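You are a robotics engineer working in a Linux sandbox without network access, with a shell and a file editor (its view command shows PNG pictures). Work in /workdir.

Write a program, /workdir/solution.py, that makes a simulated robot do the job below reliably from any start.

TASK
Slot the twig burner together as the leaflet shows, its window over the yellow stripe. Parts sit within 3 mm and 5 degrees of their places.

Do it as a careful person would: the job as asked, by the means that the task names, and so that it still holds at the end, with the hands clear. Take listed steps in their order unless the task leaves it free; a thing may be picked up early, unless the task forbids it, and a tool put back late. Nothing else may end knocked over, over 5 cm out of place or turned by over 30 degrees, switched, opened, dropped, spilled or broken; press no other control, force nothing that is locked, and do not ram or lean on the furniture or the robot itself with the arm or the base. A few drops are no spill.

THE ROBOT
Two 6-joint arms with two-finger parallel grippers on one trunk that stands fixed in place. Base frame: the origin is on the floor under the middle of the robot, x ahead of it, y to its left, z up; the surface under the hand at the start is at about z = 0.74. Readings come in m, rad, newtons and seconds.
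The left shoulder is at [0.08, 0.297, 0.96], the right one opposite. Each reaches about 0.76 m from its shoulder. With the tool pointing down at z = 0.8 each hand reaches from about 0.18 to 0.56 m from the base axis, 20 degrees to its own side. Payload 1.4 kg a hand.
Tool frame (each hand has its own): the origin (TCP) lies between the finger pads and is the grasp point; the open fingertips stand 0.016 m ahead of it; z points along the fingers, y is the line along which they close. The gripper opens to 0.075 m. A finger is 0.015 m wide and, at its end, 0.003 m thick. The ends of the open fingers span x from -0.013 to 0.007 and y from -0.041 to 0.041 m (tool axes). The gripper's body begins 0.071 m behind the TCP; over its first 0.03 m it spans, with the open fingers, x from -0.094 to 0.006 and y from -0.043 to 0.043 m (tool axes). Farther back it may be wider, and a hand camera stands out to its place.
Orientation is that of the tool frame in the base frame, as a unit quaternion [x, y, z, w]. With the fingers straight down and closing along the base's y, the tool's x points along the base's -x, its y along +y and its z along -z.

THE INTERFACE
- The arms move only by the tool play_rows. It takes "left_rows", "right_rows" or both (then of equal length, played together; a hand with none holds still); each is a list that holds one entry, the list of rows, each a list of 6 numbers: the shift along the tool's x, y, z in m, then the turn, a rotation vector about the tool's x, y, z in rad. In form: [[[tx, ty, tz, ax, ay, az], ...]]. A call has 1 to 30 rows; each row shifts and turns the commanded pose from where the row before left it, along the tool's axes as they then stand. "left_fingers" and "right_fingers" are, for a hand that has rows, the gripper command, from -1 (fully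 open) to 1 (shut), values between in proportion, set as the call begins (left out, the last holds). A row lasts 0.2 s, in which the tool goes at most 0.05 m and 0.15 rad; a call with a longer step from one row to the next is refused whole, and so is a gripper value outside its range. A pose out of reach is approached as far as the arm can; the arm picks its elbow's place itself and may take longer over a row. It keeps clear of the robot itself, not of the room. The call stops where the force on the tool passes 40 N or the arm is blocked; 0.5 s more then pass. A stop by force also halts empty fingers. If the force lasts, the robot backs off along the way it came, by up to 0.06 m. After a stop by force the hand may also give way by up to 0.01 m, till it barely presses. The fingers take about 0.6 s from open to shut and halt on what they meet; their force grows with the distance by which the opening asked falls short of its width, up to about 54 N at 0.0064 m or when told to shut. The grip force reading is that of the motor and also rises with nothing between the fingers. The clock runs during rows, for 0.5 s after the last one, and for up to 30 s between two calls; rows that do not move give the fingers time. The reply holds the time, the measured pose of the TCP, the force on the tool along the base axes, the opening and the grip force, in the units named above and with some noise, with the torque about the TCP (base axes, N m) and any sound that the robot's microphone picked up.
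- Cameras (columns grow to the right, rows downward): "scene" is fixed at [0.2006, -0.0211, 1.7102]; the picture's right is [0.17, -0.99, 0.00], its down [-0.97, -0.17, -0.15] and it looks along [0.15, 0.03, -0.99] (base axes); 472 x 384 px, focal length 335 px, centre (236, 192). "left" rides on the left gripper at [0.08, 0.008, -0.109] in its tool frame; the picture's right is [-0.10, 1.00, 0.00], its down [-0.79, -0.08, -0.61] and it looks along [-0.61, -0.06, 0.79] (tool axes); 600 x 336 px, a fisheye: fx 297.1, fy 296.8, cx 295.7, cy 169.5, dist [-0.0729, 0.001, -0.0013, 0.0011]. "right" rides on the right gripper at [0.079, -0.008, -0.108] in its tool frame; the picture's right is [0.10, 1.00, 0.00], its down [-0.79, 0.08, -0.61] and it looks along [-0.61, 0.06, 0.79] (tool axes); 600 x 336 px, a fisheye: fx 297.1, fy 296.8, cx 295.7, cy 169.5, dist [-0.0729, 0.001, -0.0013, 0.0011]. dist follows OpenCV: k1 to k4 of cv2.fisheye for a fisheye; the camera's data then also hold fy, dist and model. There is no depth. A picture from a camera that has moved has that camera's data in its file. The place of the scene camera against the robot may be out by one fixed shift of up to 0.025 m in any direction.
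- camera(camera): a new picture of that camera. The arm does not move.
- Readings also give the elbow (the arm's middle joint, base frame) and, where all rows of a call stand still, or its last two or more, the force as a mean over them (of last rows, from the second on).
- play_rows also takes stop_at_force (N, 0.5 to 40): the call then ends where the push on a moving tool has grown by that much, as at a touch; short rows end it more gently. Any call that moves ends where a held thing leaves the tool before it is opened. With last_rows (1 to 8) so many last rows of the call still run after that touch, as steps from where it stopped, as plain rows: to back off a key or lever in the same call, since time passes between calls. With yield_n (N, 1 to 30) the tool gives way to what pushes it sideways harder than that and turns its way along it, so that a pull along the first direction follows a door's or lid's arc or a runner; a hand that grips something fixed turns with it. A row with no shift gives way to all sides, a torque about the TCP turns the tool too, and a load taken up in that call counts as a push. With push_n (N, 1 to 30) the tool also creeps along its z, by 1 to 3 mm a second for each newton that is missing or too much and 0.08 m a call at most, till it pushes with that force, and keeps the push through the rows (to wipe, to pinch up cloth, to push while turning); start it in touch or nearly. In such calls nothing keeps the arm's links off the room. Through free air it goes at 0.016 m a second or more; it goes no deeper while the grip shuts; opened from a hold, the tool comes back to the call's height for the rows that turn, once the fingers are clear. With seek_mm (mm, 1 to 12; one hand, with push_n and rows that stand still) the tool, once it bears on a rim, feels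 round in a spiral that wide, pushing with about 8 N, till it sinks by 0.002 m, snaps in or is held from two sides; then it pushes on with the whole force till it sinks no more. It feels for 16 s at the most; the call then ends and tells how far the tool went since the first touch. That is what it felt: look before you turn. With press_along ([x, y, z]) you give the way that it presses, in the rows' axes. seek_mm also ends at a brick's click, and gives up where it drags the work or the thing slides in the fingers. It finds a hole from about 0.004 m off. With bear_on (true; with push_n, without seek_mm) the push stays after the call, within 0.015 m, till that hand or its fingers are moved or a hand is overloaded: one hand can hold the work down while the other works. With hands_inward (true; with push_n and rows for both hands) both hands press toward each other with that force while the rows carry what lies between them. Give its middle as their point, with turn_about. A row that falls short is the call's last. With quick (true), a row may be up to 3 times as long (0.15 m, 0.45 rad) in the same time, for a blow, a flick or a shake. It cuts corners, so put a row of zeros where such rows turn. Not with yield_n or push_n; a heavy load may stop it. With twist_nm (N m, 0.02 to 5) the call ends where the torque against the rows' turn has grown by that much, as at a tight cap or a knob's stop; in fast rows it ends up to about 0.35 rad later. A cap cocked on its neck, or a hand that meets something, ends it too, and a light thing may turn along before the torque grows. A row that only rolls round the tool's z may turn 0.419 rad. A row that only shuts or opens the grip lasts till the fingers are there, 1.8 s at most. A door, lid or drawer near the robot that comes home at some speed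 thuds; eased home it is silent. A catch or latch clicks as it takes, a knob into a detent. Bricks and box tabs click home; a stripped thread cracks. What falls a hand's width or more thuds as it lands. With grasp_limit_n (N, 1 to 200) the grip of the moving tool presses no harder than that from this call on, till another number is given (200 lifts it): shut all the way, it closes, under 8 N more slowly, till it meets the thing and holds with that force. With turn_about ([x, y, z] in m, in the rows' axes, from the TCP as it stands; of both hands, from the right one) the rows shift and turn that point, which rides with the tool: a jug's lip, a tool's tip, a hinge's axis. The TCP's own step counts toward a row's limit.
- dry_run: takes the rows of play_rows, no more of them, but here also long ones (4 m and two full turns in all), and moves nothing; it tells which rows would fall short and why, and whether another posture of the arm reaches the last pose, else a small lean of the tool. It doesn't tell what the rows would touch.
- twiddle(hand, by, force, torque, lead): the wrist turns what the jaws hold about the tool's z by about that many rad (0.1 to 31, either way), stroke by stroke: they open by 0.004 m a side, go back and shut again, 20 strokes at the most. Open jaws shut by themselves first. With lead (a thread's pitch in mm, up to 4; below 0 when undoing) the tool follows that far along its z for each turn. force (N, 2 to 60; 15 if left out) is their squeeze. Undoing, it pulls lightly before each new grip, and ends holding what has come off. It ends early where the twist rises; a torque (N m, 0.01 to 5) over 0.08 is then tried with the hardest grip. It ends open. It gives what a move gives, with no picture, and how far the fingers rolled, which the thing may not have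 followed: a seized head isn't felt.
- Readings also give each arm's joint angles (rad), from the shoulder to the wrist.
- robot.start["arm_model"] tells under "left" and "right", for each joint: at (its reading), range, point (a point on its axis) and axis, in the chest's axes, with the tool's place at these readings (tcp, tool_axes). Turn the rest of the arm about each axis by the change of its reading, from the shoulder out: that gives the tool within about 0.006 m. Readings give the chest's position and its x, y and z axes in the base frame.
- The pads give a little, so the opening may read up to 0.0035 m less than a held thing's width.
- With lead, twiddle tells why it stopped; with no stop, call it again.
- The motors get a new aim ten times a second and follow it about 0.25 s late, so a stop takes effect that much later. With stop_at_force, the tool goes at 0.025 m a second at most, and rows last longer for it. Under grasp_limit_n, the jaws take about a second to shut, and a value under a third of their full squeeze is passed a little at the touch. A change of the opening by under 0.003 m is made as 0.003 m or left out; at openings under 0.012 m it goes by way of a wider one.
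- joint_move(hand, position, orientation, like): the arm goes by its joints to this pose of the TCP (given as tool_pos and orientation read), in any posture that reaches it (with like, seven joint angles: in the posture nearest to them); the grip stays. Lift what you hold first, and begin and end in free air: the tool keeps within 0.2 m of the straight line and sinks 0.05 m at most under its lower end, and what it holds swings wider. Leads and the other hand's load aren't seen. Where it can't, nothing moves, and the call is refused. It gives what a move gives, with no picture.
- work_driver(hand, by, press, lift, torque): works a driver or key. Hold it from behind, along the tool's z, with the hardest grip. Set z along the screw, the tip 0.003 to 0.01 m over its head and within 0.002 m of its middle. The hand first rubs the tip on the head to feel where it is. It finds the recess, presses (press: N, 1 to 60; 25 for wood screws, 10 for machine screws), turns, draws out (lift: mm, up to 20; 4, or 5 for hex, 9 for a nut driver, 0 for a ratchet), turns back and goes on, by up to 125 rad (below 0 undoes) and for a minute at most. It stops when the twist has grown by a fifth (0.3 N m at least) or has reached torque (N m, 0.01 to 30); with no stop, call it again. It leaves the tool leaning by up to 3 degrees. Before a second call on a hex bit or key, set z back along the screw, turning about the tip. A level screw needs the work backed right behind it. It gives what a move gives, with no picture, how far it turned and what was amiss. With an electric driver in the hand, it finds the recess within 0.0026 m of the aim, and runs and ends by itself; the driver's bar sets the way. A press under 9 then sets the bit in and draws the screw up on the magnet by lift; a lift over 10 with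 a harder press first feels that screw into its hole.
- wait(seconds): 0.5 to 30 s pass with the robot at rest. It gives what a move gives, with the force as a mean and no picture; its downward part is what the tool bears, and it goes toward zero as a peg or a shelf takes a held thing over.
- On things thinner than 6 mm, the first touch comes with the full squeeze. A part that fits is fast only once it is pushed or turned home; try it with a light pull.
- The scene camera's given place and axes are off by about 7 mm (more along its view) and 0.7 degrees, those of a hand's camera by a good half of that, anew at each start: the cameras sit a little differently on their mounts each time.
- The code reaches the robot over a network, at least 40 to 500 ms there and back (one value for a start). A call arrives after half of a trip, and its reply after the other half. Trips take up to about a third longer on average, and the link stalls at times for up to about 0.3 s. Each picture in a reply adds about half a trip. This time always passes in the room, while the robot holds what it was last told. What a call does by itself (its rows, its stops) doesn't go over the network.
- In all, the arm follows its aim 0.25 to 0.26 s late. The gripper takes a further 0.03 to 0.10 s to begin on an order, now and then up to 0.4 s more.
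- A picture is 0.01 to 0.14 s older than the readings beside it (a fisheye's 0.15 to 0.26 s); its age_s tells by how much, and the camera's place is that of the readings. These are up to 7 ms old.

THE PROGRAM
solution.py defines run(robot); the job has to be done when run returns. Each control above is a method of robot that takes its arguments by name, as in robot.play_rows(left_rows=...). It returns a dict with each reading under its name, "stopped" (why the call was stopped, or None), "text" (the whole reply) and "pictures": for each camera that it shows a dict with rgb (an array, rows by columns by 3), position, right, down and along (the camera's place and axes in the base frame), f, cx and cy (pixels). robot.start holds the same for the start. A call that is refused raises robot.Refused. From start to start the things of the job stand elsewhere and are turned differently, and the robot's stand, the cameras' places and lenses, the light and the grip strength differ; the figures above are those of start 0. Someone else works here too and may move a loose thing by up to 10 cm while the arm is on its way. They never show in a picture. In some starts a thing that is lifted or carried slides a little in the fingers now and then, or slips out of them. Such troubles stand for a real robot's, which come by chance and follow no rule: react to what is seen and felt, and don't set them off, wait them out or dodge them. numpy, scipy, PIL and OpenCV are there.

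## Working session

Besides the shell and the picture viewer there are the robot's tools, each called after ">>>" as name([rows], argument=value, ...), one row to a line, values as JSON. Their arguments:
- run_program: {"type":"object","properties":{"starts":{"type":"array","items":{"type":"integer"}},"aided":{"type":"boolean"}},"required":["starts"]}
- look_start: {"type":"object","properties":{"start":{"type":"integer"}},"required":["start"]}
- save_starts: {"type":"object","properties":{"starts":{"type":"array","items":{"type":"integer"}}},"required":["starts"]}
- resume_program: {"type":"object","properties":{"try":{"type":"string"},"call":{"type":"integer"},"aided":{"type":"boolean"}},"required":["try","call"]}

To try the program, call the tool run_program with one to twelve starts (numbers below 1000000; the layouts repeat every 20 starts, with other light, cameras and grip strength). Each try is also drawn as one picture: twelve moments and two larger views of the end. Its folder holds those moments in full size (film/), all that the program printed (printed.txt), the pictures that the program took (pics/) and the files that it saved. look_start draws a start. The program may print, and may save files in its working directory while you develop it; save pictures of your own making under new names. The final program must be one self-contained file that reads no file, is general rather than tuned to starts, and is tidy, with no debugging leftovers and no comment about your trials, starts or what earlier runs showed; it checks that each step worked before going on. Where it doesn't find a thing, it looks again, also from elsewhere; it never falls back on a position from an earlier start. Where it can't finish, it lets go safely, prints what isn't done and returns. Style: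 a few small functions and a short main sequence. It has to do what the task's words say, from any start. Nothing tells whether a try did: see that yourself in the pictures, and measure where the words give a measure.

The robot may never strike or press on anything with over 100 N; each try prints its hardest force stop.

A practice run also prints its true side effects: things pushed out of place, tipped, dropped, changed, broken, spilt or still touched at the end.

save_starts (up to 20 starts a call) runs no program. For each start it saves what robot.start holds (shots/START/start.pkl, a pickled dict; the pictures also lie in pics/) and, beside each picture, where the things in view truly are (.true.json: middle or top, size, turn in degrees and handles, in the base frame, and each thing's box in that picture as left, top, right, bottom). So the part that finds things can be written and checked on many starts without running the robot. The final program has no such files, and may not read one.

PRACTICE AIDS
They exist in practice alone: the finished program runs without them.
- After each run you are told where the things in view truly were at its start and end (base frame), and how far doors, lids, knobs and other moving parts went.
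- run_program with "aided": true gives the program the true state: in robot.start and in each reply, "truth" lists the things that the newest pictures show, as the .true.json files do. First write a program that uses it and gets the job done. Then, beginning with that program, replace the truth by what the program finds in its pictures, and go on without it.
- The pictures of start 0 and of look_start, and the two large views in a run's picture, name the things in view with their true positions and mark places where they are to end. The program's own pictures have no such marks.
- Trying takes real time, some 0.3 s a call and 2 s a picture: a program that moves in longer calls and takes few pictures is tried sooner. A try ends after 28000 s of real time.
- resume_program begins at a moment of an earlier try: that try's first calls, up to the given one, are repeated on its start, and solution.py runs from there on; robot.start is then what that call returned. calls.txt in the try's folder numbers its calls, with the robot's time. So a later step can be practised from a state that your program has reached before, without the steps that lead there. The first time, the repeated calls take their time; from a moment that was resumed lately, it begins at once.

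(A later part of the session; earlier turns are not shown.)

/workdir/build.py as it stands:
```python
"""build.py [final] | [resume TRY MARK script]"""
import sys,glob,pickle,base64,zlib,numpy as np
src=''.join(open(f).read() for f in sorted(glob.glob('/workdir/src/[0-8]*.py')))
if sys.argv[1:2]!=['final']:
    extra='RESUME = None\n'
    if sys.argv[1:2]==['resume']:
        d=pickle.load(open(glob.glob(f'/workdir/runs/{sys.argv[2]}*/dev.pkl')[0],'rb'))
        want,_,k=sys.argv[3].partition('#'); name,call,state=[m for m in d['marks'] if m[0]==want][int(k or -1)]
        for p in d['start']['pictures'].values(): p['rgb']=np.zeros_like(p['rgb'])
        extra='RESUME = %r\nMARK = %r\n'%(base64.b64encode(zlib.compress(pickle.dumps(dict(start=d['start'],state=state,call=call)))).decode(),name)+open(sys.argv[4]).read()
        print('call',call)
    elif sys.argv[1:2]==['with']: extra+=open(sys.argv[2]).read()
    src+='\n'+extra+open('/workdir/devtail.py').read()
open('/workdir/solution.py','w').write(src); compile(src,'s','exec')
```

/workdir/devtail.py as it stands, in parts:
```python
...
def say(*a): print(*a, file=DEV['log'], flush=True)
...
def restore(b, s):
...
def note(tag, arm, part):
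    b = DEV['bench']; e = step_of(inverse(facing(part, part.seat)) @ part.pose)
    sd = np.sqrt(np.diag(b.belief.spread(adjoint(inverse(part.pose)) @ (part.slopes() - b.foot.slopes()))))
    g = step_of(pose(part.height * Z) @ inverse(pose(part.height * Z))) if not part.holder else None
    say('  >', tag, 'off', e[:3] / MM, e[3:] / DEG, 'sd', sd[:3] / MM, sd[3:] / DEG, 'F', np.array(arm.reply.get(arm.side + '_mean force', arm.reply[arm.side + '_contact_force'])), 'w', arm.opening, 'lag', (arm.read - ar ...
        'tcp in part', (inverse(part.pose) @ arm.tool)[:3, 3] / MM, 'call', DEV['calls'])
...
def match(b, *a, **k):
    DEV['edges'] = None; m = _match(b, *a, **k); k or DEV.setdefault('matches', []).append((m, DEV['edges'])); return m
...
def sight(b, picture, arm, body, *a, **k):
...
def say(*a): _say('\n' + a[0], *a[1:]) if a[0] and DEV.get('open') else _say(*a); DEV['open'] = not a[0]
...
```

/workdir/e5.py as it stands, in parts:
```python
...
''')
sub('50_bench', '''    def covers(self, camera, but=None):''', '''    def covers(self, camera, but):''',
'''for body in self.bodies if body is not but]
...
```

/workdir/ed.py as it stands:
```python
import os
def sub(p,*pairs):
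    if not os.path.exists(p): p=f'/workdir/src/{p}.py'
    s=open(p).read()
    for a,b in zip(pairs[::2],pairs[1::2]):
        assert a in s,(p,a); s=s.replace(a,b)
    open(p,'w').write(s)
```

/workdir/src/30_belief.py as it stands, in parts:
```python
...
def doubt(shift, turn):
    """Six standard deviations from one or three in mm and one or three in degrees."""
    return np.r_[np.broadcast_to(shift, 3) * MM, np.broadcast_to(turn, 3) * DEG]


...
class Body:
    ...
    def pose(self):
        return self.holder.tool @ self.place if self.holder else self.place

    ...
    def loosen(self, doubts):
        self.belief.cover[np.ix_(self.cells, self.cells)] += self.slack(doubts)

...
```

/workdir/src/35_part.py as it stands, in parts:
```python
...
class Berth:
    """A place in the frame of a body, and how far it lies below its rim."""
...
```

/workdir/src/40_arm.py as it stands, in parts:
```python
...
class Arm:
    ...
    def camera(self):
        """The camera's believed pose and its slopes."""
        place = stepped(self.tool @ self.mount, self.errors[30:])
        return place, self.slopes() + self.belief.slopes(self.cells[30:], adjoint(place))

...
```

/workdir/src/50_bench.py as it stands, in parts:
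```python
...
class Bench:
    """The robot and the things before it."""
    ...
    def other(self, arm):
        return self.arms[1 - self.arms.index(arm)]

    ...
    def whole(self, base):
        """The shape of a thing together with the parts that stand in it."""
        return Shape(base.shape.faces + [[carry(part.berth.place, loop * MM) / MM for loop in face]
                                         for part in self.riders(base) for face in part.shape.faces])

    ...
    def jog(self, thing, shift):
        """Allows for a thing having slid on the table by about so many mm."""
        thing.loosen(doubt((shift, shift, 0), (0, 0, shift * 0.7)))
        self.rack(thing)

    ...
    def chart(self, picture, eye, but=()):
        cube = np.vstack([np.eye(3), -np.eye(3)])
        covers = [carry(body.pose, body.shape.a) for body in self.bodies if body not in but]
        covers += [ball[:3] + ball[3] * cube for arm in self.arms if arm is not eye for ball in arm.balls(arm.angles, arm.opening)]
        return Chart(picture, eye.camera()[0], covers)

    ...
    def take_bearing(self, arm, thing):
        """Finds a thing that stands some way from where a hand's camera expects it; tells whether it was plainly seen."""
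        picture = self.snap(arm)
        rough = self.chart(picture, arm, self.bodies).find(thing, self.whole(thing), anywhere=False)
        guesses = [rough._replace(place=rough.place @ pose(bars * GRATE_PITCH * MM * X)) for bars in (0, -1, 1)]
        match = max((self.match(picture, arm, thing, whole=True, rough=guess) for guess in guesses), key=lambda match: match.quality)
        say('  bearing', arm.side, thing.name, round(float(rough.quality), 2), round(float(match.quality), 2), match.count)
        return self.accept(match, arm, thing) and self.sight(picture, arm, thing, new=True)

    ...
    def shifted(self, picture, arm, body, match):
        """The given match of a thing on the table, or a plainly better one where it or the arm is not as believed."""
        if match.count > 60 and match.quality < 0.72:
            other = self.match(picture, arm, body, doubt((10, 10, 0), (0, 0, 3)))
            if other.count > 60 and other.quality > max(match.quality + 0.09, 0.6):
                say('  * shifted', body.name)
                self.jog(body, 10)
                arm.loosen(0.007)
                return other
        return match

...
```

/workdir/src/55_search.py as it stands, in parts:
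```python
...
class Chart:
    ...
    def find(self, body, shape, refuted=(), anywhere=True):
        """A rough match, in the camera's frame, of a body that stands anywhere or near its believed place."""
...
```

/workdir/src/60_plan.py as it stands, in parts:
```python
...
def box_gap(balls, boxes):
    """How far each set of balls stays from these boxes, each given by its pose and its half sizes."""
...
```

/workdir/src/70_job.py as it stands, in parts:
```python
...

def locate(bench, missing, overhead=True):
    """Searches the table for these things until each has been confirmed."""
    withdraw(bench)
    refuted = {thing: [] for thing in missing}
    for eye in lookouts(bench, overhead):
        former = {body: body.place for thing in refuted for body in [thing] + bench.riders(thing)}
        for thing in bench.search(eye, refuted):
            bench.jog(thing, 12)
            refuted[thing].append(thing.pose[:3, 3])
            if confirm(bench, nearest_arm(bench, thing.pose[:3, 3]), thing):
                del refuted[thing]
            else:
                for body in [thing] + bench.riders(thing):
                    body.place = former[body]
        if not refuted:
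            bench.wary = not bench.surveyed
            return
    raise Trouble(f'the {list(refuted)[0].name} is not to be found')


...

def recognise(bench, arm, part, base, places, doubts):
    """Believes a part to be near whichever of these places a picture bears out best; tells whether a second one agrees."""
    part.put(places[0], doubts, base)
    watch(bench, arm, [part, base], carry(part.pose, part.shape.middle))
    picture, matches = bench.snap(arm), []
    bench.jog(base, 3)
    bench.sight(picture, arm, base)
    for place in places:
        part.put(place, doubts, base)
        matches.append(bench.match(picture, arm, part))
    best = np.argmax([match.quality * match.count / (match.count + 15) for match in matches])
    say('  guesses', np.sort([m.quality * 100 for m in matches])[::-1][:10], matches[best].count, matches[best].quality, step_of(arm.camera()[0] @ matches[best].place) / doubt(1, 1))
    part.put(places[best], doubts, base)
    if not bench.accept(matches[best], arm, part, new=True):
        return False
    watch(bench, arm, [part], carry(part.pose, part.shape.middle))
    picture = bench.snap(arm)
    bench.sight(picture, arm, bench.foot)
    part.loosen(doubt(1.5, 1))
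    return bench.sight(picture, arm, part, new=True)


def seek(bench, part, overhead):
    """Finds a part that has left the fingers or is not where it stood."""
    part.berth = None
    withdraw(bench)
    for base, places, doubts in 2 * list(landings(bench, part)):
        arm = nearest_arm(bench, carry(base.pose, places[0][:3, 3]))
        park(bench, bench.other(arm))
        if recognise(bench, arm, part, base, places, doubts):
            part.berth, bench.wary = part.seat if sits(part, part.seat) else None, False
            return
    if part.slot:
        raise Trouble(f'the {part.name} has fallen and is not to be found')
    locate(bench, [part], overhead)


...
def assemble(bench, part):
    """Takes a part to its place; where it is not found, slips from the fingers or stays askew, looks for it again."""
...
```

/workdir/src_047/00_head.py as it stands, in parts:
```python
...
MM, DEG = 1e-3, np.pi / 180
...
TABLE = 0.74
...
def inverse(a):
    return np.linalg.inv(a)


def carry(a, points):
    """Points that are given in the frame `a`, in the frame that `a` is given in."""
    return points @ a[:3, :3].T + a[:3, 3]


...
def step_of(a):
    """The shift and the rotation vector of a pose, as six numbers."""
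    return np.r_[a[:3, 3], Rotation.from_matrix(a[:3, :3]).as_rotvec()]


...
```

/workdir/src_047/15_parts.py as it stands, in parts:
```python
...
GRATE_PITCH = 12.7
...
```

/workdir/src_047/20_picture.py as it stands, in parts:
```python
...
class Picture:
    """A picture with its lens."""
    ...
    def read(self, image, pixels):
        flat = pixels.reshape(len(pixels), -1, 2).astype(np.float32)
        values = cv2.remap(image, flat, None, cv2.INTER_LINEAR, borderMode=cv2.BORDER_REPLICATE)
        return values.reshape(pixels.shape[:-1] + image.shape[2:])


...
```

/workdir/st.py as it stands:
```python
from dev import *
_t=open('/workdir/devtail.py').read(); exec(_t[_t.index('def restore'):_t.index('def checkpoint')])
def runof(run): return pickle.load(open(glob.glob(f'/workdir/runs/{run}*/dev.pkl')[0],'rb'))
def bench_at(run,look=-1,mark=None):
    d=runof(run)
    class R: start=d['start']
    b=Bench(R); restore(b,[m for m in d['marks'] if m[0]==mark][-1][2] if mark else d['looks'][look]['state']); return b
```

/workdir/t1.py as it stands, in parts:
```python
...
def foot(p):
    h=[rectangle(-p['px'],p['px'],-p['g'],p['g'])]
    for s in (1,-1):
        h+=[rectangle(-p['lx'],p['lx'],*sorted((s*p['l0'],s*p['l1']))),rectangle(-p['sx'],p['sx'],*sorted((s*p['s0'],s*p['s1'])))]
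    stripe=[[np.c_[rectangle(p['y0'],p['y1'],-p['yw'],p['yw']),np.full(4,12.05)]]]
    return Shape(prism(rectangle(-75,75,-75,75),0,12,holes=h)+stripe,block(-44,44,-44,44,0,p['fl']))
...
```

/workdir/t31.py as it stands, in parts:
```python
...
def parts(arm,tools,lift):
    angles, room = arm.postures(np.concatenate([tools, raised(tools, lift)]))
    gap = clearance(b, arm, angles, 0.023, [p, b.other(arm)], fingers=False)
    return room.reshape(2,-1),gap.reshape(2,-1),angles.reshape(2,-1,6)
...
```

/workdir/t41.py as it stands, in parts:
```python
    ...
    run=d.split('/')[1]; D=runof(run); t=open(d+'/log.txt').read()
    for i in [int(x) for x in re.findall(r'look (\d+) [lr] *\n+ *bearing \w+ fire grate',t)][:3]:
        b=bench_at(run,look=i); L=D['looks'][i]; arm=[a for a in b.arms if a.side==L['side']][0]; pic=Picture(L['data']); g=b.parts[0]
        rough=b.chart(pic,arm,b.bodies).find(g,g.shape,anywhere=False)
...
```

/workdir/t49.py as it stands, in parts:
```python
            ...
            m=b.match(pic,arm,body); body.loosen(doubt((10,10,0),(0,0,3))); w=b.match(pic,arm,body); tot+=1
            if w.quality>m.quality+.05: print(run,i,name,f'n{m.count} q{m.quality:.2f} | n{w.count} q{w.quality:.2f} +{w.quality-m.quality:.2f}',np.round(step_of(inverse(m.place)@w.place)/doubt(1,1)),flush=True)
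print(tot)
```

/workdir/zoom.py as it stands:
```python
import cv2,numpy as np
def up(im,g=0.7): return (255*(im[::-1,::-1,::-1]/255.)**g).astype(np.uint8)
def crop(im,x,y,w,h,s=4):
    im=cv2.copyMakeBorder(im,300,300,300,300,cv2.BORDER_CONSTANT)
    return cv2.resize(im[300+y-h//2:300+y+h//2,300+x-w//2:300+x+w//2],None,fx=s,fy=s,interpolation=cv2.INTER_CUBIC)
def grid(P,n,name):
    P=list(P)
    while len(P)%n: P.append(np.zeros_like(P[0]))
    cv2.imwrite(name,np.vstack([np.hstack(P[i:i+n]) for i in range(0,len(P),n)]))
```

```bash
cd /workdir && export OMP_NUM_THREADS=1 OPENBLAS_NUM_THREADS=1 && cat > t52.py <<'E'
"""flat and tilted bearings of grate and flue"""
from st import *
import dev,re,time; dev.say=lambda *a:None
np.set_printoptions(precision=1,suppress=True)
for run in sys.argv[1:]:
    D=runof(run); log=open(glob.glob(f'runs/{run}*/log.txt')[0]).read()
    class R: start=D['start']
    b=Bench(R)
    for i,name in re.findall(r'look (\d+) [lr] \n  bearing \w+ (fire grate|flue top)',log)[:7]:
        L=D['looks'][int(i)]; restore(b,L['state']); arm=[a for a in b.arms if a.side==L['side']][0]; pic=Picture(L['data'])
        thing=[o for o in b.bodies if o.name==name][0]; t=time.time()
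        rough=b.chart(pic,arm,b.bodies).find(thing,b.whole(thing),anywhere=False)
        guesses=[rough._replace(place=rough.place@pose(bars*GRATE_PITCH*MM*X)) for bars in (0,-1,1)]
        m=max((b.match(pic,arm,thing,whole=True,rough=g) for g in guesses),key=lambda m:m.quality)
        out=[]
        for sl,tl in ((doubt((0,0,4),(5,5,0)),(0,-12,12)),(doubt((0,0,6),(9,9,0)),(0,))):
            t=time.time(); ms=[]
            for g,(a,c) in product(guesses,product(tl,tl)):
                top=pose(thing.height*Z); turn=np.array([a,c,0])*DEG
                p=g.place@top@pose(turn=turn)@inverse(top)
                rise=-carry(arm.camera()[0]@p,thing.shape.a)[:,2].min()+thing.pose[2,3]
                s=arm.camera()[0][:3,:3]@p[:3,3]; p=pose(p[:3,3]*rise/s[2])@p
                ms.append(b.match(pic,arm,thing,sl,whole=True,rough=g._replace(place=p)))
            w=max(ms,key=lambda m:m.quality); P=arm.camera()[0]@w.place
            out.append(f'q{w.quality:.2f} ({sum(x.quality>w.quality-.02 for x in ms)}) {step_of(inverse(m.place)@w.place)/doubt(1,1)} low {(carry(P,thing.shape.a)[:,2].min()-thing.pose[2,3])/MM:.1f} {time.time()-t:.1f}s')
        print(run,i,name,f'n{m.count} q{m.quality:.2f} |',' | '.join(out),flush=True)
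E
(python3 t52.py 051_start172 043_start125 045_start124 046_start151 > /tmp/a.txt &  python3 t52.py 051_start181 051_start179 046_start155 047_start170 > /tmp/b.txt; wait); cat /tmp/a.txt /tmp/b.txt
```

```text
051_start172 8 fire grate n239 q0.68 | q0.68 (22) [ 0.5  0.8  0.6  1.  -0.8  0.3] low -3.7 1.5s | q0.68 (2) [ 0.3  0.4  0.3  0.6 -0.6  0.1] low -3.7 0.1s
051_start172 9 flue top n335 q0.67 | q0.68 (17) [ 0.1 -0.  -0.2  0.6 -0.1  0.1] low 1.5 2.0s | q0.67 (3) [-0.3  0.1  0.5  0.9  0.1  0.2] low 2.1 0.2s
051_start172 19 fire grate n228 q0.40 | q0.67 (5) [ 1.7 -9.2  5.6 21.7  0.2 -4.4] low -3.7 1.3s | q0.67 (2) [ 2.4 -8.7  6.7 21.5 -0.8 -3.6] low -1.8 0.2s
051_start172 21 fire grate n225 q0.49 | q0.68 (7) [ 2.3  6.3  5.4 21.8 -1.1 -7.5] low -3.6 1.4s | q0.67 (2) [ 3.5  7.5  7.8 21.7 -1.8 -7.4] low -1.0 0.2s
051_start172 30 fire grate n233 q0.43 | q0.71 (6) [ 1.2  4.   7.6 21.9 -0.2 -0.8] low -1.0 1.3s | q0.71 (2) [ 1.2  4.   7.6 22.  -0.2 -0.8] low -1.0 0.2s
051_start172 36 fire grate n224 q0.41 | q0.68 (4) [ 3.4 -2.3  9.2 21.8 -1.3 -4. ] low -0.2 1.2s | q0.67 (2) [ 3.4 -2.4  9.2 21.7 -1.3 -4. ] low -0.3 0.2s
051_start172 38 fire grate n226 q0.42 | q0.67 (7) [ 2.9 -5.2  6.4 21.9 -1.5 -7.2] low -1.6 1.3s | q0.67 (2) [ 2.8 -5.5  6.  21.7 -1.5 -7. ] low -1.9 0.2s
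045_start124 8 flue top n305 q0.76 | q0.76 (20) [ 0.2 -0.1 -0.6 -0.4 -0.2 -0. ] low -1.5 1.9s | q0.76 (3) [ 0.1 -0.1 -0.3 -0.4 -0.1 -0. ] low -1.2 0.2s
045_start124 9 fire grate n230 q0.76 | q0.77 (22) [ 0.3  0.1 -0.6 -0.4 -0.7 -0.1] low -4.8 1.4s | q0.76 (3) [ 0.8  0.4 -1.  -0.5 -1.9 -0.5] low -6.1 0.1s
045_start124 19 fire grate n240 q0.76 | q0.77 (21) [ 0.3  0.3 -0.6 -0.  -0.6 -0.1] low -1.8 1.4s | q0.76 (3) [ 0.4  0.3 -0.5 -0.1 -0.8 -0.2] low -2.0 0.1s
046_start151 5 fire grate n240 q0.74 | q0.74 (23) [ 0.3 -0.2  0.1 -0.3 -0.7 -0.2] low -5.3 1.4s | q0.74 (3) [ 0.3 -0.3  0.3 -0.3 -0.8 -0.2] low -5.2 0.1s
046_start151 8 flue top n323 q0.74 | q0.74 (22) [-0.1  0.1  0.4  0.3  0.4 -0. ] low 2.7 1.9s | q0.74 (3) [-0.2  0.1  0.7  0.3  0.6 -0. ] low 2.7 0.2s
046_start151 17 fire grate n238 q0.74 | q0.74 (23) [-0.   0.2 -0.3  0.1 -0.2 -0.1] low -1.2 1.4s | q0.73 (3) [-0.   0.2 -0.2  0.1 -0.2 -0. ] low -1.2 0.1s
051_start181 8 fire grate n238 q0.65 | q0.65 (18) [-0.1 -0.2 -0.4  0.2 -0.1 -0. ] low -1.7 1.4s | q0.64 (3) [ 0.1  0.1  0.1  0.2 -0.4  0.1] low -1.2 0.2s
051_start181 9 flue top n319 q0.70 | q0.71 (20) [-0.1 -0.   0.1 -0.2  0.2 -0. ] low 5.2 1.9s | q0.70 (3) [-0.4 -0.2  0.6 -0.3  0.3 -0.1] low 5.5 0.2s
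051_start181 19 fire grate n232 q0.61 | q0.66 (5) [  1.   -8.6   2.6 -14.5  -1.1   3.5] low -5.0 1.2s | q0.66 (1) [ -0.1  -9.9   0.6 -14.6   0.4   2.9] low -7.3 0.1s
051_start181 24 fire grate n216 q0.61 | q0.68 (15) [  0.3  -7.3   3.1 -13.9  -0.7   0.3] low -3.3 1.2s | q0.67 (3) [  0.4  -7.    3.5 -13.9  -1.    0.2] low -3.1 0.1s
051_start181 28 fire grate n232 q0.56 | q0.66 (6) [ -0.4  -9.    0.5 -14.6   0.8   1.4] low -7.2 1.2s | q0.64 (3) [ -4.2  -8.9   0.4 -14.2   9.2  -0.9] low -12.9 0.1s
051_start181 32 fire grate n232 q0.62 | q0.66 (8) [  0.2 -10.1   1.2 -14.4   0.3   3.7] low -5.7 1.2s | q0.66 (3) [ -1.  -11.   -0.3 -14.4   2.1   3.1] low -8.5 0.1s
051_start181 36 fire grate n232 q0.59 | q0.63 (7) [ -0.2  -9.1   0.8 -14.6   0.4   1.9] low -6.9 1.2s | q0.62 (2) [ -0.1  -9.1   0.8 -14.6   0.2   2. ] low -6.8 0.1s
051_start179 7 flue top n332 q0.70 | q0.71 (20) [-0.2  0.   0.4  0.1  0.5  0. ] low -5.3 2.0s | q0.70 (3) [-0.1  0.   0.2 -0.   0.3 -0. ] low -5.3 0.2s
051_start179 10 fire grate n238 q0.74 | q0.74 (23) [ 0.2  0.2 -0.2  0.2 -0.4 -0.1] low 0.1 1.4s | q0.74 (3) [ 0.2  0.1 -0.1  0.2 -0.4 -0.1] low 0.2 0.1s
051_start179 115 flue top n322 q0.76 | q0.77 (17) [ 0.  -0.1 -0.2 -0.4  0.2 -0.1] low -1.0 1.8s | q0.76 (3) [-0.  -0.  -0.1 -0.4  0.2 -0. ] low -0.9 0.2s
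051_start179 122 flue top n322 q0.77 | q0.77 (20) [ 0.1 -0.1 -0.3 -0.4  0.1 -0. ] low -1.2 1.9s | q0.77 (3) [ 0.1 -0.1 -0.2 -0.4  0.1 -0.1] low -1.2 0.2s
046_start155 7 flue top n333 q0.70 | q0.71 (18) [-0.3  0.   0.3  0.1  0.3 -0. ] low -0.0 1.9s | q0.70 (3) [-0.2  0.1  0.3  0.1  0.3 -0. ] low 0.0 0.2s
046_start155 8 fire grate n238 q0.70 | q0.70 (14) [ 0.1  0.4  0.3  0.7 -0.1 -0. ] low -2.7 1.3s | q0.70 (2) [ 0.2  0.4  0.3  0.6 -0.3  0.1] low -2.8 0.1s
046_start155 126 flue top n333 q0.69 | q0.69 (16) [ 0.2 -0.1 -0.2 -0.  -0.2 -0. ] low -0.2 1.8s | q0.69 (3) [ 0.1 -0.  -0.1 -0.1 -0.1 -0. ] low -0.1 0.2s
047_start170 5 flue top n310 q0.74 | q0.75 (23) [-0.2 -0.1  0.3 -0.5  0.4 -0.1] low -0.2 1.9s | q0.74 (3) [-0.3 -0.2  0.8 -0.5  0.5 -0. ] low -0.0 0.2s
047_start170 9 fire grate n233 q0.70 | q0.71 (18) [ 0.1 -0.3  0.1 -0.8 -0.3 -0.2] low -0.6 1.4s | q0.70 (3) [ 0.1 -0.2 -0.  -0.6 -0.3 -0.2] low -0.6 0.1s
047_start170 22 fire grate n242 q0.66 | q0.67 (8) [ 0.5  0.2 -0.7 -0.5 -0.3 -0.2] low -3.3 1.4s | q0.67 (1) [ 0.6  0.2 -0.9 -0.5 -0.4 -0.3] low -3.5 0.1s
```

```bash
cd /workdir && export OMP_NUM_THREADS=1 OPENBLAS_NUM_THREADS=1 && cp -r src src_051 && PYTHONPATH=. python3 - <<'E'
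from ed import sub
sub('70_job','''def locate(bench, missing, overhead=True):
    """Searches the table for these things until each has been confirmed."""''','''def locate(bench, missing, overhead=True, tilt=0):
    """Searches the table for these things, which may lie tilted by so many degrees, until each has been confirmed."""''',
'''            bench.jog(thing, 12)
            refuted''','''            bench.jog(thing, 12)
            thing.loosen(doubt((0, 0, 0.6 * tilt), (tilt, tilt, 0)))
            refuted''',
'''    locate(bench, [part], overhead)
''','''    locate(bench, [part], overhead, tilt=9 if part.home else 0)
''',
'''def recognise(''','''def mistaken(bench, part, place):
    """Whether a like part stands where this one would at that place."""
    spots = carry(place, part.shape.middle + np.outer((-0.5, 0.5), part.shape.half * X))
    return any(np.all(box_gap(np.c_[spots, (0.008, 0.008)][:, None], [other.box]) < 0) for other in bench.parts
               if other is not part and np.allclose(other.shape.half, part.shape.half, atol=0.01))


def recognise(''',
'''    best = np.argmax([match.quality * match.count / (match.count + 15) for match in matches])
''','''    best = np.argmax([match.quality * match.count / (match.count + 15) * (not mistaken(bench, part, arm.camera()[0] @ match.place))
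                      for match in matches])
''',
'''    return bench.sight(picture, arm, part, new=True)

''','''    return bench.sight(picture, arm, part, new=True) and not mistaken(bench, part, part.pose)

''')
sub('50_bench','''for bars in (0, -1, 1)]''','''for bars in (0, -1, 1) * 2]''',
'''        if match.count > 60 and match.quality < 0.72:''','''        if match.count > 120 and match.quality < 0.72:''',
'''            if other.count > 60 and other.quality > max(match.quality + 0.09, 0.6):''','''            if other.count > 120 and other.quality > max(match.quality + 0.09, 0.65):''')
E
python3 build.py; grep -h -c "shifted" runs/051*/log.txt | tr '\n' ' '; grep -B0 -A1 "\* shifted" runs/051*/log.txt | cut -c1-220 | head -40; grep -n "shifted\|SLID" runs/051_start171/log.txt | cut -c1-200 | head
```

```text
2 0 0 0 0 0 0 0 0 0 0 0 runs/051_start171/log.txt:  * shifted foot plate
runs/051_start171/log.txt-| foot plate ok n87 q0.71 d18.7/0.7 SLID0.59 | left liner NO n19 q0.16 d0.0/0.0 | right liner NO n74 q0.35 d0.0/0.0 
--
runs/051_start171/log.txt:  * shifted plate comb
runs/051_start171/log.txt-| plate comb ok n149 q0.73 d4.0/0.2 SLID0.54 | plain plate ok n100 q0.71 d0.0/0.0 | window plate ok n121 q0.77 d1.2/2.0      steer rot (0.1 0.0 0.1) lag (2 -1 4 / 0.1 -0.7 -0.3) F (0.4 -0.2 -0.2
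252:  * shifted foot plate
253:| foot plate ok n87 q0.71 d18.7/0.7 SLID0.59 | left liner NO n19 q0.16 d0.0/0.0 | right liner NO n74 q0.35 d0.0/0.0 
324:look 114 r | foot plate ok n66 q0.67 d0.4/0.0 | plain plate ok n102 q0.64 d12.2/3.8 SLID0.48 | right side plate ok n137 q0.73 d0.8/5.8 | left side plate ok n51 q0.70 d0.9/0.4 
417:look 145 r | foot plate ok n56 q0.76 d0.2/0.0 SLID0.63 | plain plate ok n106 q0.67 d1.5/0.2 | right side plate ok n143 q0.78 d0.6/6.1 | left side plate ok n64 q0.71 d0.7/1.0 
422:look 147 r | foot plate ok n66 q0.71 d0.8/0.4 | plain plate ok n106 q0.73 d6.0/3.0 SLID0.56 | right side plate ok n145 q0.75 d0.3/6.3 | left side plate ok n52 q0.80 d0.2/5.3 
427:look 149 r | foot plate ok n65 q0.76 d0.8/0.2 | plain plate ok n105 q0.75 d13.0/4.8 SLID0.49 | right side plate ok n149 q0.76 d0.6/5.6 | left side plate ok n50 q0.77 d0.8/4.3 
432:look 151 r | foot plate ok n65 q0.75 d0.2/0.2 | plain plate ok n102 q0.74 d13.2/5.6 SLID0.58 | right side plate ok n145 q0.76 d0.5/6.0 | left side plate ok n53 q0.80 d0.8/6.6 
473:look 159 r | foot plate ok n65 q0.73 d0.3/0.0 | plain plate ok n70 q0.77 d22.0/3.3 SLID0.35 | right side plate ok n178 q0.58 d1.2/11.0 | left side plate ok n59 q0.60 d0.3/1.0 
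474:look 160 l | foot plate NO n30 q0.31 d0.0/0.0 | plain plate ok n89 q0.80 d20.3/2.8 SLID0.52 | right side plate NO n99 q0.31 d0.0/0.0 | left side plate ok n72 q0.55 d0.4/1.8 
483:look 163 r | foot plate ok n65 q0.74 d0.5/0.0 | plain plate ok n95 q0.75 d20.9/3.5 SLID0.65 | right side plate NO n129 q0.35 d0.0/0.0 | left side plate ok n51 q0.76 d0.2/1.0 
```

```bash
cd /workdir && export OMP_NUM_THREADS=1 OPENBLAS_NUM_THREADS=1 && (timeout 550 python3 t49.py 0 '0[45][5671]_' > /tmp/a.txt &  timeout 550 python3 t49.py 1 '0[45][5671]_' > /tmp/b.txt; wait); cat /tmp/a.txt /tmp/b.txt | awk '{print}' | grep -E "\+0\.(09|[1-9])" | cut -c1-150 | head -70
```

```text
045_start134 23 fire grate n208 q0.64 | n210 q0.74 +0.10 [-13.   0.  -0.   0.   0.  -0.]
045_start141 79 fire grate n266 q0.23 | n270 q0.33 +0.11 [-12.  -8.  -0.  -0.   0.  -5.]
047_start160 139 bar comb n2 q0.10 | n2 q0.71 +0.62 [-7. -8. -0. -0. -0. -2.]
047_start166 25 foot plate n50 q0.59 | n62 q0.71 +0.12 [ 6. -0.  0.  0.  0. -0.]
047_start166 28 foot plate n53 q0.62 | n70 q0.73 +0.11 [ 6.  1. -0. -0.  0. -0.]
047_start170 14 flue top n200 q0.58 | n201 q0.73 +0.15 [-14.   0.   0.   0.   0.  -1.]
047_start170 14 fire grate n151 q0.51 | n151 q0.61 +0.10 [ -8. -15.   1.  -0.  -0.  -4.]
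047_start170 15 fire grate n243 q0.59 | n243 q0.75 +0.16 [ -1. -12.   2.  -0.  -0.   0.]
047_start170 16 foot plate n169 q0.65 | n158 q0.78 +0.13 [ 7. 11. -3.  1. -0. -0.]
047_start170 28 foot plate n143 q0.66 | n146 q0.83 +0.17 [10.  0. -0. -0.  0.  0.]
047_start170 30 foot plate n143 q0.64 | n149 q0.82 +0.18 [10.  0. -0.  0.  0.  0.]
047_start170 31 foot plate n139 q0.66 | n141 q0.82 +0.16 [10. -0. -0.  0.  0.  0.]
047_start170 33 foot plate n138 q0.68 | n140 q0.81 +0.13 [11. -0. -0.  0.  0.  0.]
047_start170 34 foot plate n141 q0.66 | n142 q0.81 +0.15 [11. -0. -0.  0.  0. -0.]
047_start170 36 foot plate n137 q0.67 | n138 q0.83 +0.16 [11. -0.  0.  0.  0. -0.]
047_start170 37 foot plate n141 q0.67 | n132 q0.83 +0.16 [11. -0. -0.  0.  0. -0.]
047_start170 39 foot plate n140 q0.68 | n132 q0.84 +0.15 [11. -0. -0.  0.  0.  0.]
047_start170 40 foot plate n132 q0.66 | n142 q0.82 +0.16 [11. -0. -0.  0.  0. -0.]
047_start170 42 foot plate n133 q0.66 | n142 q0.83 +0.17 [11. -0. -0.  0.  0. -0.]
047_start170 43 foot plate n138 q0.65 | n137 q0.81 +0.16 [12. -0. -0.  0.  0. -0.]
047_start170 89 liner comb n51 q0.62 | n56 q0.76 +0.14 [10. -0.  0.  0.  0.  0.]
047_start170 90 liner comb n69 q0.62 | n77 q0.76 +0.14 [ 9.  0. -0.  0.  0.  0.]
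047_start170 91 liner comb n43 q0.60 | n52 q0.72 +0.12 [11.  0. -0.  0.  0. -0.]
047_start170 142 plate comb n241 q0.40 | n221 q0.79 +0.39 [ 4. -6.  1.  0. -0. -6.]
051_start182 73 foot plate n60 q0.37 | n40 q0.58 +0.21 [-0. -4.  0. -0. -0.  0.]
046_start146 34 foot plate n46 q0.53 | n63 q0.65 +0.12 [ 6.  1. -1. -0.  0. -0.]
046_start151 10 bar comb n60 q0.64 | n54 q0.73 +0.09 [-8. -0.  0.  0.  0.  0.]
051_start171 85 foot plate n74 q0.59 | n87 q0.71 +0.12 [  0. -18.   0.   0.  -0.  -1.]
051_start171 86 foot plate n59 q0.51 | n62 q0.74 +0.23 [ 0. 19.  0.  0.  0.  0.]
051_start171 94 foot plate n55 q0.48 | n58 q0.65 +0.17 [ 3. 16.  2.  0. -0. -1.]
051_start171 96 foot plate n55 q0.49 | n56 q0.67 +0.19 [ 0. 18.  0.  0. -0. -1.]
051_start171 98 foot plate n60 q0.48 | n56 q0.72 +0.25 [-3. 14. -0.  0. -0.  1.]
051_start171 100 foot plate n59 q0.56 | n53 q0.67 +0.11 [-0. 12. -0.  0.  0.  0.]
051_start171 195 plate comb n203 q0.54 | n149 q0.73 +0.19 [ 0. -4. -1.  0. -0. -0.]
051_start173 79 foot plate n58 q0.33 | n45 q0.53 +0.19 [-0. -4.  0.  0. -0. -0.]
```

```bash
cd /workdir && cat > res6.py <<'E'
def RESUME_RUN(robot):
    b = Bench(robot); what, name = MARK.split(' ', 1); b.surveyed = True
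    p = b.parts[[p.name for p in b.parts].index(name)]; p.home = p.slot or Berth(b.foot, inverse(b.foot.pose) @ pose((0.3, -0.1, TABLE)), 0.006)
    seek(b, p, True); note('found', b.arms[0], p); say('done', p.done)
    if not p.done: assemble(b, p)
E
python3 build.py resume 051_start172 'slip fire grate#0' res6.py
```

```text
call 59
```

>>> resume_program(try="051_start172", call=59)

```text
start 172: the program ran to its end; ended at 185 s after 43 calls; force stops 0; side effects: none; picture: runs/052_start172/film.png
truly, at the start (base frame, m): side plate middle [0.483, 0.3, 0.808], turned 9.0 degrees; side plate middle [0.488, 0.265, 0.808], turned 9.0 degrees; plain plate middle [0.494, 0.229, 0.801], turned 9.0 degrees; window plate middle [0.5, 0.194, 0.801], turned 9.0 degrees; fire grate middle [0.278, 0.105, 0.752], turned 83.0 degrees; firebrick liner middle [0.526, -0.068, 0.803], turned -94.0 degrees; firebrick liner middle [0.523, -0.12, 0.803], turned -94.0 degrees; flue top middle [0.37, -0.114, 0.75], turned -115.0 degrees; lower pot bar middle [0.318, 0.233, 0.762], turned -7.0 degrees; upper pot bar middle [0.313, 0.194, 0.762], turned -7.0 degrees; bar comb middle [0.315, 0.213, 0.749], turned -97.0 degrees; burner foot plate middle [0.425, 0.075, 0.746], turned -90.0 degrees; plate comb middle [0.491, 0.247, 0.756], turned -81.0 degrees; liner comb middle [0.524, -0.094, 0.752], turned -94.0 degrees; leaflet middle [0.69, 0.058, 0.873], turned -90.0 degrees
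truly, at the end (base frame, m): side plate middle [0.483, 0.3, 0.808], turned 9.0 degrees; side plate middle [0.488, 0.265, 0.808], turned 9.0 degrees; plain plate middle [0.494, 0.229, 0.801], turned 9.0 degrees; window plate middle [0.5, 0.194, 0.801], turned 9.0 degrees; fire grate middle [0.425, 0.075, 0.756], turned 90.0 degrees; firebrick liner middle [0.526, -0.068, 0.803], turned -94.0 degrees; firebrick liner middle [0.523, -0.12, 0.803], turned -94.0 degrees; flue top middle [0.37, -0.114, 0.75], turned -115.0 degrees; lower pot bar middle [0.318, 0.234, 0.762], turned -7.0 degrees; upper pot bar middle [0.313, 0.194, 0.762], turned -7.0 degrees; burner foot plate middle [0.425, 0.075, 0.746], turned -90.0 degrees; bar comb middle [0.315, 0.214, 0.749], turned -97.0 degrees; plate comb middle [0.491, 0.247, 0.756], turned -81.0 degrees; liner comb middle [0.524, -0.094, 0.752], turned -94.0 degrees; leaflet middle [0.69, 0.058, 0.873], turned -90.0 degrees; blanket middle [0.469, -0.427, 0.763], its own corners [[0.333, -0.424, 0.741], [0.439, -0.472, 0.741], [0.538, -0.38, 0.745], [0.496, -0.512, 0.741]], 21% lying open
calls 102 pics 14 cpu 5
```

```bash
cd /workdir && grep -v '^$' runs/052_start172/log.txt | cut -c1-220 | head -30; python3 build.py resume 051_start181 'slip fire grate#0' res6.py
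```

```text
look 0 s 
  search scene fire grate 0.57 [277.5 132.5  15. ]
look 1 l 
  bearing left fire grate 0.38 0.67 231
| fire grate ok n272 q0.67 d0.9/0.1   > found off [-139.1   69.5    4.2] [21.2  3.  18.4] sd [1.4 1.5 1.4] [0.5 0.6 0.5] F [ 0.3 -0.1  0.1] w 0.0749 lag [ 0.8 -1.1 -1.3] tcp in part [ 26.1 148.  161.4] call 64
done False
  grip left (0, 0, 0, 0, 0.0, 0.0)
look 2 l | foot plate ok n236 q0.83 d1.9/0.3 | fire grate ok n260 q0.70 d1.8/0.3 
  grip left (0, 0, 0, 0, 0.0, 0.0)
look 3 l | foot plate ok n100 q0.84 d1.8/0.2 | fire grate ok n284 q0.74 d0.9/0.3 
look 4 l | foot plate ok n79 q0.85 d0.4/0.0 | fire grate ok n274 q0.74 d0.1/0.1 
look 5 l | foot plate ok n59 q0.84 d0.2/0.0 | fire grate ok n274 q0.73 d0.2/0.0 
  > gripped off [-139.9   69.7    5.8] [21.4  3.5 18.1] sd [0.4 0.4 0.3] [0.2 0.2 0.2] F [-1.1  0.7  0.4] w 0.0516 lag [-1.4 -1.8  0.7] tcp in part [ 0.5  0.5 24.7] call 74
look 6 l | foot plate ok n102 q0.84 d1.2/0.2 | fire grate ok n274 q0.72 d0.2/0.2 
  > lifted off [-140.3   71.5   40.6] [21.5  3.6 18.2] sd [0.4 0.4 0.5] [0.2 0.3 0.2] F [-0.2  0.9 -2.7] w 0.0516 lag [ 0.1 -1.9 -7.5] tcp in part [ 0.4  0.1 24.9] call 77
look 7 l | foot plate ok n156 q0.83 d1.5/0.1 | fire grate ok n272 q0.75 d0.0/0.2 
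== mark fit fire grate call 80
look 8 r | foot plate ok n284 q0.71 d1.6/0.2 | fire grate ok n178 q0.57 d0.7/0.1 
look 9 l | foot plate ok n155 q0.83 d0.4/0.0 | fire grate ok n274 q0.74 d0.0/0.0 
     [-3.  -3.  -3.5  5.   4. ] [-2.1 -3.1 -3.2]
     [-3.  -3.  -3.9  5.   4.   0.   6. ] [-1.7  0.4 -4.1]
     [-3  0 -9  5  4  0  3] [-1.8  0.1 -6.1]
     [ 0.   0.  -8.   5.   4.  13.5  4. ] [ 1.8 -0.5 -7.8]
     [  0.   0. -17.] [-0.5 -0.4 -8.1]
look 10 l | foot plate ok n163 q0.81 d0.6/0.0 | fire grate ok n260 q0.72 d0.1/0.2 
look 11 r | foot plate ok n205 q0.76 d0.2/0.0 | fire grate ok n148 q0.62 d0.3/0.1 
  > tried off [-0.1 -0.3 -0.1] [ 0.   0.1 -0.3] sd [0.2 0.1 0.2] [0.2 0.2 0.1] F [0.2 1.3 2.9] w 0.0516 lag [-1.7  1.5  7.5] tcp in part [ 0.6  0.  24.5] call 96
look 12 r | foot plate ok n205 q0.77 d0.0/0.0 | fire grate ok n189 q0.61 d0.1/0.7 
look 13 l | foot plate ok n185 q0.80 d0.9/0.1 | fire grate ok n275 q0.74 d0.3/0.2 
  > left off [-0.2 -0.2 -0.1] [ 0.6 -0.1 -0. ] sd [0.2 0.2 0.2] [0.3 0.2 0.2] F [-0.6 -0.3  0.4] w 0.0648 lag [-1.5  2.1 -6.9] tcp in part [-1.8  1.5 64. ] call 101
call 51
```

>>> resume_program(try="051_start181", call=51)

```text
start 181: the program ran to its end; ended at 170 s after 43 calls; force stops 0; side effects: none; picture: runs/053_start181/film.png
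truly, at the start (base frame, m): side plate middle [0.437, 0.353, 0.808], turned 9.0 degrees; side plate middle [0.443, 0.317, 0.808], turned 9.0 degrees; plain plate middle [0.448, 0.281, 0.801], turned 9.0 degrees; window plate middle [0.454, 0.246, 0.801], turned 9.0 degrees; fire grate middle [0.236, 0.15, 0.752], turned 139.0 degrees; firebrick liner middle [0.491, -0.005, 0.803], turned -89.0 degrees; firebrick liner middle [0.492, -0.057, 0.803], turned -89.0 degrees; flue top middle [0.299, -0.068, 0.75], turned 114.0 degrees; lower pot bar middle [0.251, 0.342, 0.762], turned 17.0 degrees; upper pot bar middle [0.263, 0.303, 0.762], turned 17.0 degrees; bar comb middle [0.257, 0.322, 0.749], turned -73.0 degrees; burner foot plate middle [0.375, 0.125, 0.746], turned -90.0 degrees; plate comb middle [0.446, 0.299, 0.756], turned -81.0 degrees; liner comb middle [0.491, -0.031, 0.752], turned -89.0 degrees; leaflet middle [0.665, 0.151, 0.873], turned -93.0 degrees
truly, at the end (base frame, m): side plate middle [0.437, 0.353, 0.808], turned 9.0 degrees; side plate middle [0.443, 0.317, 0.808], turned 9.0 degrees; plain plate middle [0.448, 0.281, 0.801], turned 9.0 degrees; window plate middle [0.454, 0.246, 0.801], turned 9.0 degrees; fire grate middle [0.375, 0.125, 0.756], turned 90.0 degrees; firebrick liner middle [0.491, -0.005, 0.803], turned -89.0 degrees; firebrick liner middle [0.492, -0.057, 0.803], turned -89.0 degrees; flue top middle [0.299, -0.068, 0.75], turned 114.0 degrees; lower pot bar middle [0.251, 0.342, 0.762], turned 17.0 degrees; upper pot bar middle [0.263, 0.303, 0.762], turned 17.0 degrees; burner foot plate middle [0.375, 0.125, 0.746], turned -90.0 degrees; plate comb middle [0.446, 0.299, 0.756], turned -81.0 degrees; liner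 comb middle [0.491, -0.031, 0.752], turned -89.0 degrees; bar comb middle [0.257, 0.322, 0.749], turned -73.0 degrees; blanket middle [0.419, -0.377, 0.763], its own corners [[0.283, -0.374, 0.741], [0.389, -0.422, 0.741], [0.487, -0.33, 0.745], [0.446, -0.462, 0.741]], 21% lying open; leaflet middle [0.665, 0.151, 0.873], turned -93.0 degrees
calls 94 pics 14 cpu 6
```

```bash
cd /workdir && set -f; for r in 028 032 034 037 043 045 046 047 051; do set +f; for d in runs/${r}_*; do n=$(grep -c -F '* slip' $d/log.txt); if [ "$n" != 0 ]; then echo "$(basename $d) | $(grep -F '* slip' $d/log.txt | sed 's/.*slip //' | tr '\n' ';') | $(grep -c 'Not done' $d/printed.txt) not done"; fi; done; done | cut -c1-230
```

```text
028_start73 | right side plate [524.5 350.7 782.7]; | 0 not done
032_start85 | window plate [481.2 207.7 788.8]; | 1 not done
034_start117 | left liner [504.7 -21.3 810.9]; | 9 not done
037_start101 | left side plate [436.4 321.1 788.2];left side plate [374.9 176.5 761.4]; | 6 not done
037_start133 | plain plate [519.8 280.7 786.5]; | 0 not done
037_start136 | upper pot bar [359.  183.5 774.4]; | 0 not done
043_start125 | fire grate [265.8 117.9 769.3];right liner [434.4   4.4 780. ]; | 8 not done
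043_start126 | plain plate [537.7 182.8 785.2]; | 0 not done
043_start129 | right side plate [492.3 253.  784.7]; | 0 not done
045_start124 | fire grate [ 396.8 -173.5  919.4];fire grate [371.1  24.3 744.6]; | 0 not done
046_start151 | fire grate [ 485.2 -228.4  764.5]; | 0 not done
046_start155 | flue top [ 378.6 -261.6  768.5]; | 0 not done
047_start162 | window plate [509.  149.7 783. ];lower pot bar [362.5 247.7 776.5]; | 0 not done
047_start163 | upper pot bar [313.6  52.1 775. ]; | 0 not done
047_start167 | plain plate [552.5 181.8 782.5]; | 0 not done
047_start170 | fire grate [ 620.1 -185.2  857.1]; | 0 not done
051_start172 | fire grate [282.8  92.6 825.2]; | 10 not done
051_start173 | plain plate [515.3 280.9 782.7]; | 0 not done
051_start179 | flue top [ 391.8 -260.3  808.9];flue top [ 423.7 -223.1  831.6]; | 0 not done
051_start180 | right liner [379.2  25.  785.6];left side plate [377.8 128.4 769.7]; | 7 not done
051_start181 | fire grate [279.6 144.  807.8]; | 10 not done
```

```bash
cd /workdir && grep -l "Error" runs/0[345]*/printed.txt | head; awk 'length>120 {print FILENAME": "FNR": "length}' src/*.py | wc -l; grep -n "parts\[" src/*.py | cut -c1-170; cat ed.py
```

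```text
runs/038_start101/printed.txt
40
src/35_part.py:83:            parts[index].berth = parts[index].slot = Berth(combs[-1], pose((0, y * MM, 6 * MM)), (size[2] - 6) * MM)
src/65_fitting.py:25:        self.sides = bench.parts[3:5] if berth is part.seat and part in bench.parts[5:7] else []
src/65_fitting.py:62:                side.loosen(doubt(0.3, (0.3 if bench.parts[5].done else 3, 0, 0.3)))
src/70_job.py:70:    things = bench.combs + [bench.parts[7], bench.parts[0]]
src/70_job.py:268:    part.loosen(doubt(0.6, (3 if part in bench.parts[1:5] else 0.7, 0.5, 0.5)))
src/70_job.py:279:    liners = bench.parts[1:3]
src/70_job.py:313:    enclosed = bench.parts[:3] if bench.parts[4].done else bench.parts[:1] if bench.parts[2].done else []
src/70_job.py:317:        part.loosen(doubt(1.2, (2.5 if part in bench.parts[1:5] else 0.7, 0.7, 0.5)))
src/70_job.py:379:            raise Trouble(f'the {bench.parts[done.index(False)].name} has left its place under other parts')
src/70_job.py:380:        part = bench.parts[done.index(False)]
src/70_job.py:381:        if part in (bench.parts[5], bench.parts[7]):
src/70_job.py:385:        if bench.parts[-1].done:
import os
def sub(p,*pairs):
    if not os.path.exists(p): p=f'/workdir/src/{p}.py'
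    s=open(p).read()
    for a,b in zip(pairs[::2],pairs[1::2]):
        assert a in s,(p,a); s=s.replace(a,b)
    open(p,'w').write(s)
```

```bash
cd /workdir && awk 'length>120 {print FILENAME":"FNR": "$0}' src/*.py | grep -v "say(" | sed 's/src\///'
```

```text
15_parts.py:50:         loops = [rings[0]] + [np.array([a[i], a[i - 1], b[i - 1], b[i]]) for a, b in zip(rings, rings[1:]) for i in range(4)]
20_picture.py:95:         table = np.log1p(4 * np.sum(self.worth[:, None] * np.exp(-0.5 * ((self.offset[:, None] - line[:, None]) / blur) ** 2), 2))
35_part.py:13:     of the two where it now stands, `home` is where it can be put back, and `failed` lists postures that did not work."""
35_part.py:52:         spots = np.stack(np.meshgrid(*[np.linspace(-h, h, int(h / 0.013) + 1 + (h > 0)) for h in inner]), -1).reshape(-1, 3)
35_part.py:60:         return Part(belief, name, shape, Berth(foot, pose(np.array([x, y, z]) * MM, yaw * DEG * Z), entry * MM), *args, **more)
40_arm.py:56:             step = np.linalg.solve(rates @ np.swapaxes(rates, -1, -2) + 1e-5 * np.eye(6), rates @ miss[..., None])[..., 0]
40_arm.py:60:         hand = np.einsum('...ab,nb->...na', tool[..., :3, :], [(0.085, 0, -0.115, 1), (-0.08, 0, -0.08, 1), (0, 0, 0, 1)])
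40_arm.py:102:         torque = [axes[j] @ np.cross(centres - points[j], -Z)[max(j - 1, 0):].T @ weights[max(j - 1, 0):] for j in range(6)]
40_arm.py:135:         self.belief.rewrite(passing, self.belief.slopes(passing, np.diag(kept)), np.diag((1 - kept ** 2) * self.ERRORS[18:24] ** 2))
40_arm.py:176:         torques = np.sum(axes * np.cross(tools[:, None, :3, 3] - points, -Z), 2) * (self.held.weight if self.held else 0)
40_arm.py:183:             need = max(np.linalg.norm(steps[:, :3], axis=1).max() / pace, np.linalg.norm(steps[:, 3:], axis=1).max() / 0.13)
40_arm.py:208:         hand = np.vstack([HAND_BALLS, finger, finger * (1, -1, 1, 1)] + ([self.held.balls()] if self.held and truly else []))
40_arm.py:211:         centres = np.concatenate([links, hand[:, :3] @ np.swapaxes(tool[..., :3, :3], -1, -2) + tool[..., None, :3, 3]], -2)
50_bench.py:90:         covers += [ball[:3] + ball[3] * cube for arm in self.arms if arm is not eye for ball in arm.balls(arm.angles, arm.opening)]
50_bench.py:112:         """Finds a thing that stands some way from where a hand's camera expects it; tells whether it was plainly seen."""
50_bench.py:116:         match = max((self.match(picture, arm, thing, whole=True, rough=guess) for guess in guesses), key=lambda match: match.quality)
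50_bench.py:146:         """Learns from a picture where a body is. Tells whether it was there, or None if too little of it can be seen."""
55_search.py:6: MAP = np.stack(np.meshgrid(np.arange(0.12, 0.82, CELL), np.arange(-0.52, 0.52, CELL), [TABLE], indexing='ij'), -1)[:, :, 0]
55_search.py:46:             score = 0.3 * averaged(yellow, body.stripe, turn) - 0.25 if body.stripe else warm - 0.3 if body.wooden else -warm
55_search.py:52:                 score += gathered(grain[..., 0], spots, normals[here].real) + gathered(grain[..., 1], spots, normals[here].imag)
55_search.py:57:         return Match(place, block_diag((np.eye(3) - np.outer(sight, sight)) / 0.006 ** 2, np.diag(Z) / (2.5 * DEG) ** 2), best[0], 0)
60_plan.py:38:     anywhere = [pose(bench.rng.uniform((0.22, -0.35, 0.9), (0.5, 0.35, 1.08)), tool[:3, :3]) for tool in list(tools) * 20]
60_plan.py:149:         picks = {lean: strain(bench, arm, part, part.pose @ part.leaning(lean) @ holds, headroom(bench, part)) + abs(lean) / 20
60_plan.py:151:         seats = {flip: strain(bench, arm, part, berth.base.pose @ berth.place @ pose(turn=flip * DEG * Z) @ holds, berth.entry + 0.02)
60_plan.py:159:                 chosen = options[index] + (lean, round(float(picks[lean][index]), 1), round(float(seats[flip][index]), 1))
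65_fitting.py:28:         outward = self.place[:3, 1] @ (aside if aside.any() else carry(inverse(berth.base.pose), self.arm.chain.points[0]))
65_fitting.py:69:         """Comes down to these offsets and tells whether the way was free; if so, notes how far the aim lies from the tool."""
65_fitting.py:166:         spots = carry(inverse(self.berth.base.pose @ self.place) @ side.pose, np.array([(-48, 0, 62), (48, 0, 62)]) * MM)
70_job.py:115:         slots = [other.slot for other in bench.parts if other.slot and other.slot not in taken and other.slot.base is part.slot.base]
70_job.py:116:         yield part.slot.base, [slot.place @ pose(x * X) for slot in slots for x in (0, -0.025, 0.025)], doubt((10, 0.4, 1), (1, 1.5, 0.4))
70_job.py:120:             yield bench.foot, list(inverse(bench.foot.pose) @ below @ np.array([np.eye(4)] + falls)), doubt((10, 10, 6), (6, 3, 6))
70_job.py:131:     """Believes a part to be near whichever of these places a picture bears out best; tells whether a second one agrees."""
70_job.py:140:     best = np.argmax([match.quality * match.count / (match.count + 15) * (not mistaken(bench, part, arm.camera()[0] @ match.place))
70_job.py:216:     part.hand_to(arm, stepped(np.eye(4), off) @ inverse(grip.hold), doubt((1.5, 0.25, 1.5), (0.25 + abs(grip.lean) / 4, 1.5, 0.3)))
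70_job.py:284:             liner.put(liner.seat.place @ pose(turn=np.sign(liner.seat.place[1, 3]) * 3.5 * DEG * X), doubt(0.4, (4, 0.3, 0.4)), bench.foot)
70_job.py:301:         start, end = (bench.foot.pose @ pointing((0, y, 0.123), 0, 15) for y in (top - 0.019 * np.sign(top), 0.024 * np.sign(top)))
70_job.py:353:     spots = np.array([[(x, y * arm.sign, TABLE + 0.03, 0)] for x in np.arange(0.28, 0.47, 0.03) for y in np.arange(-0.1, 0.21, 0.03)])
```

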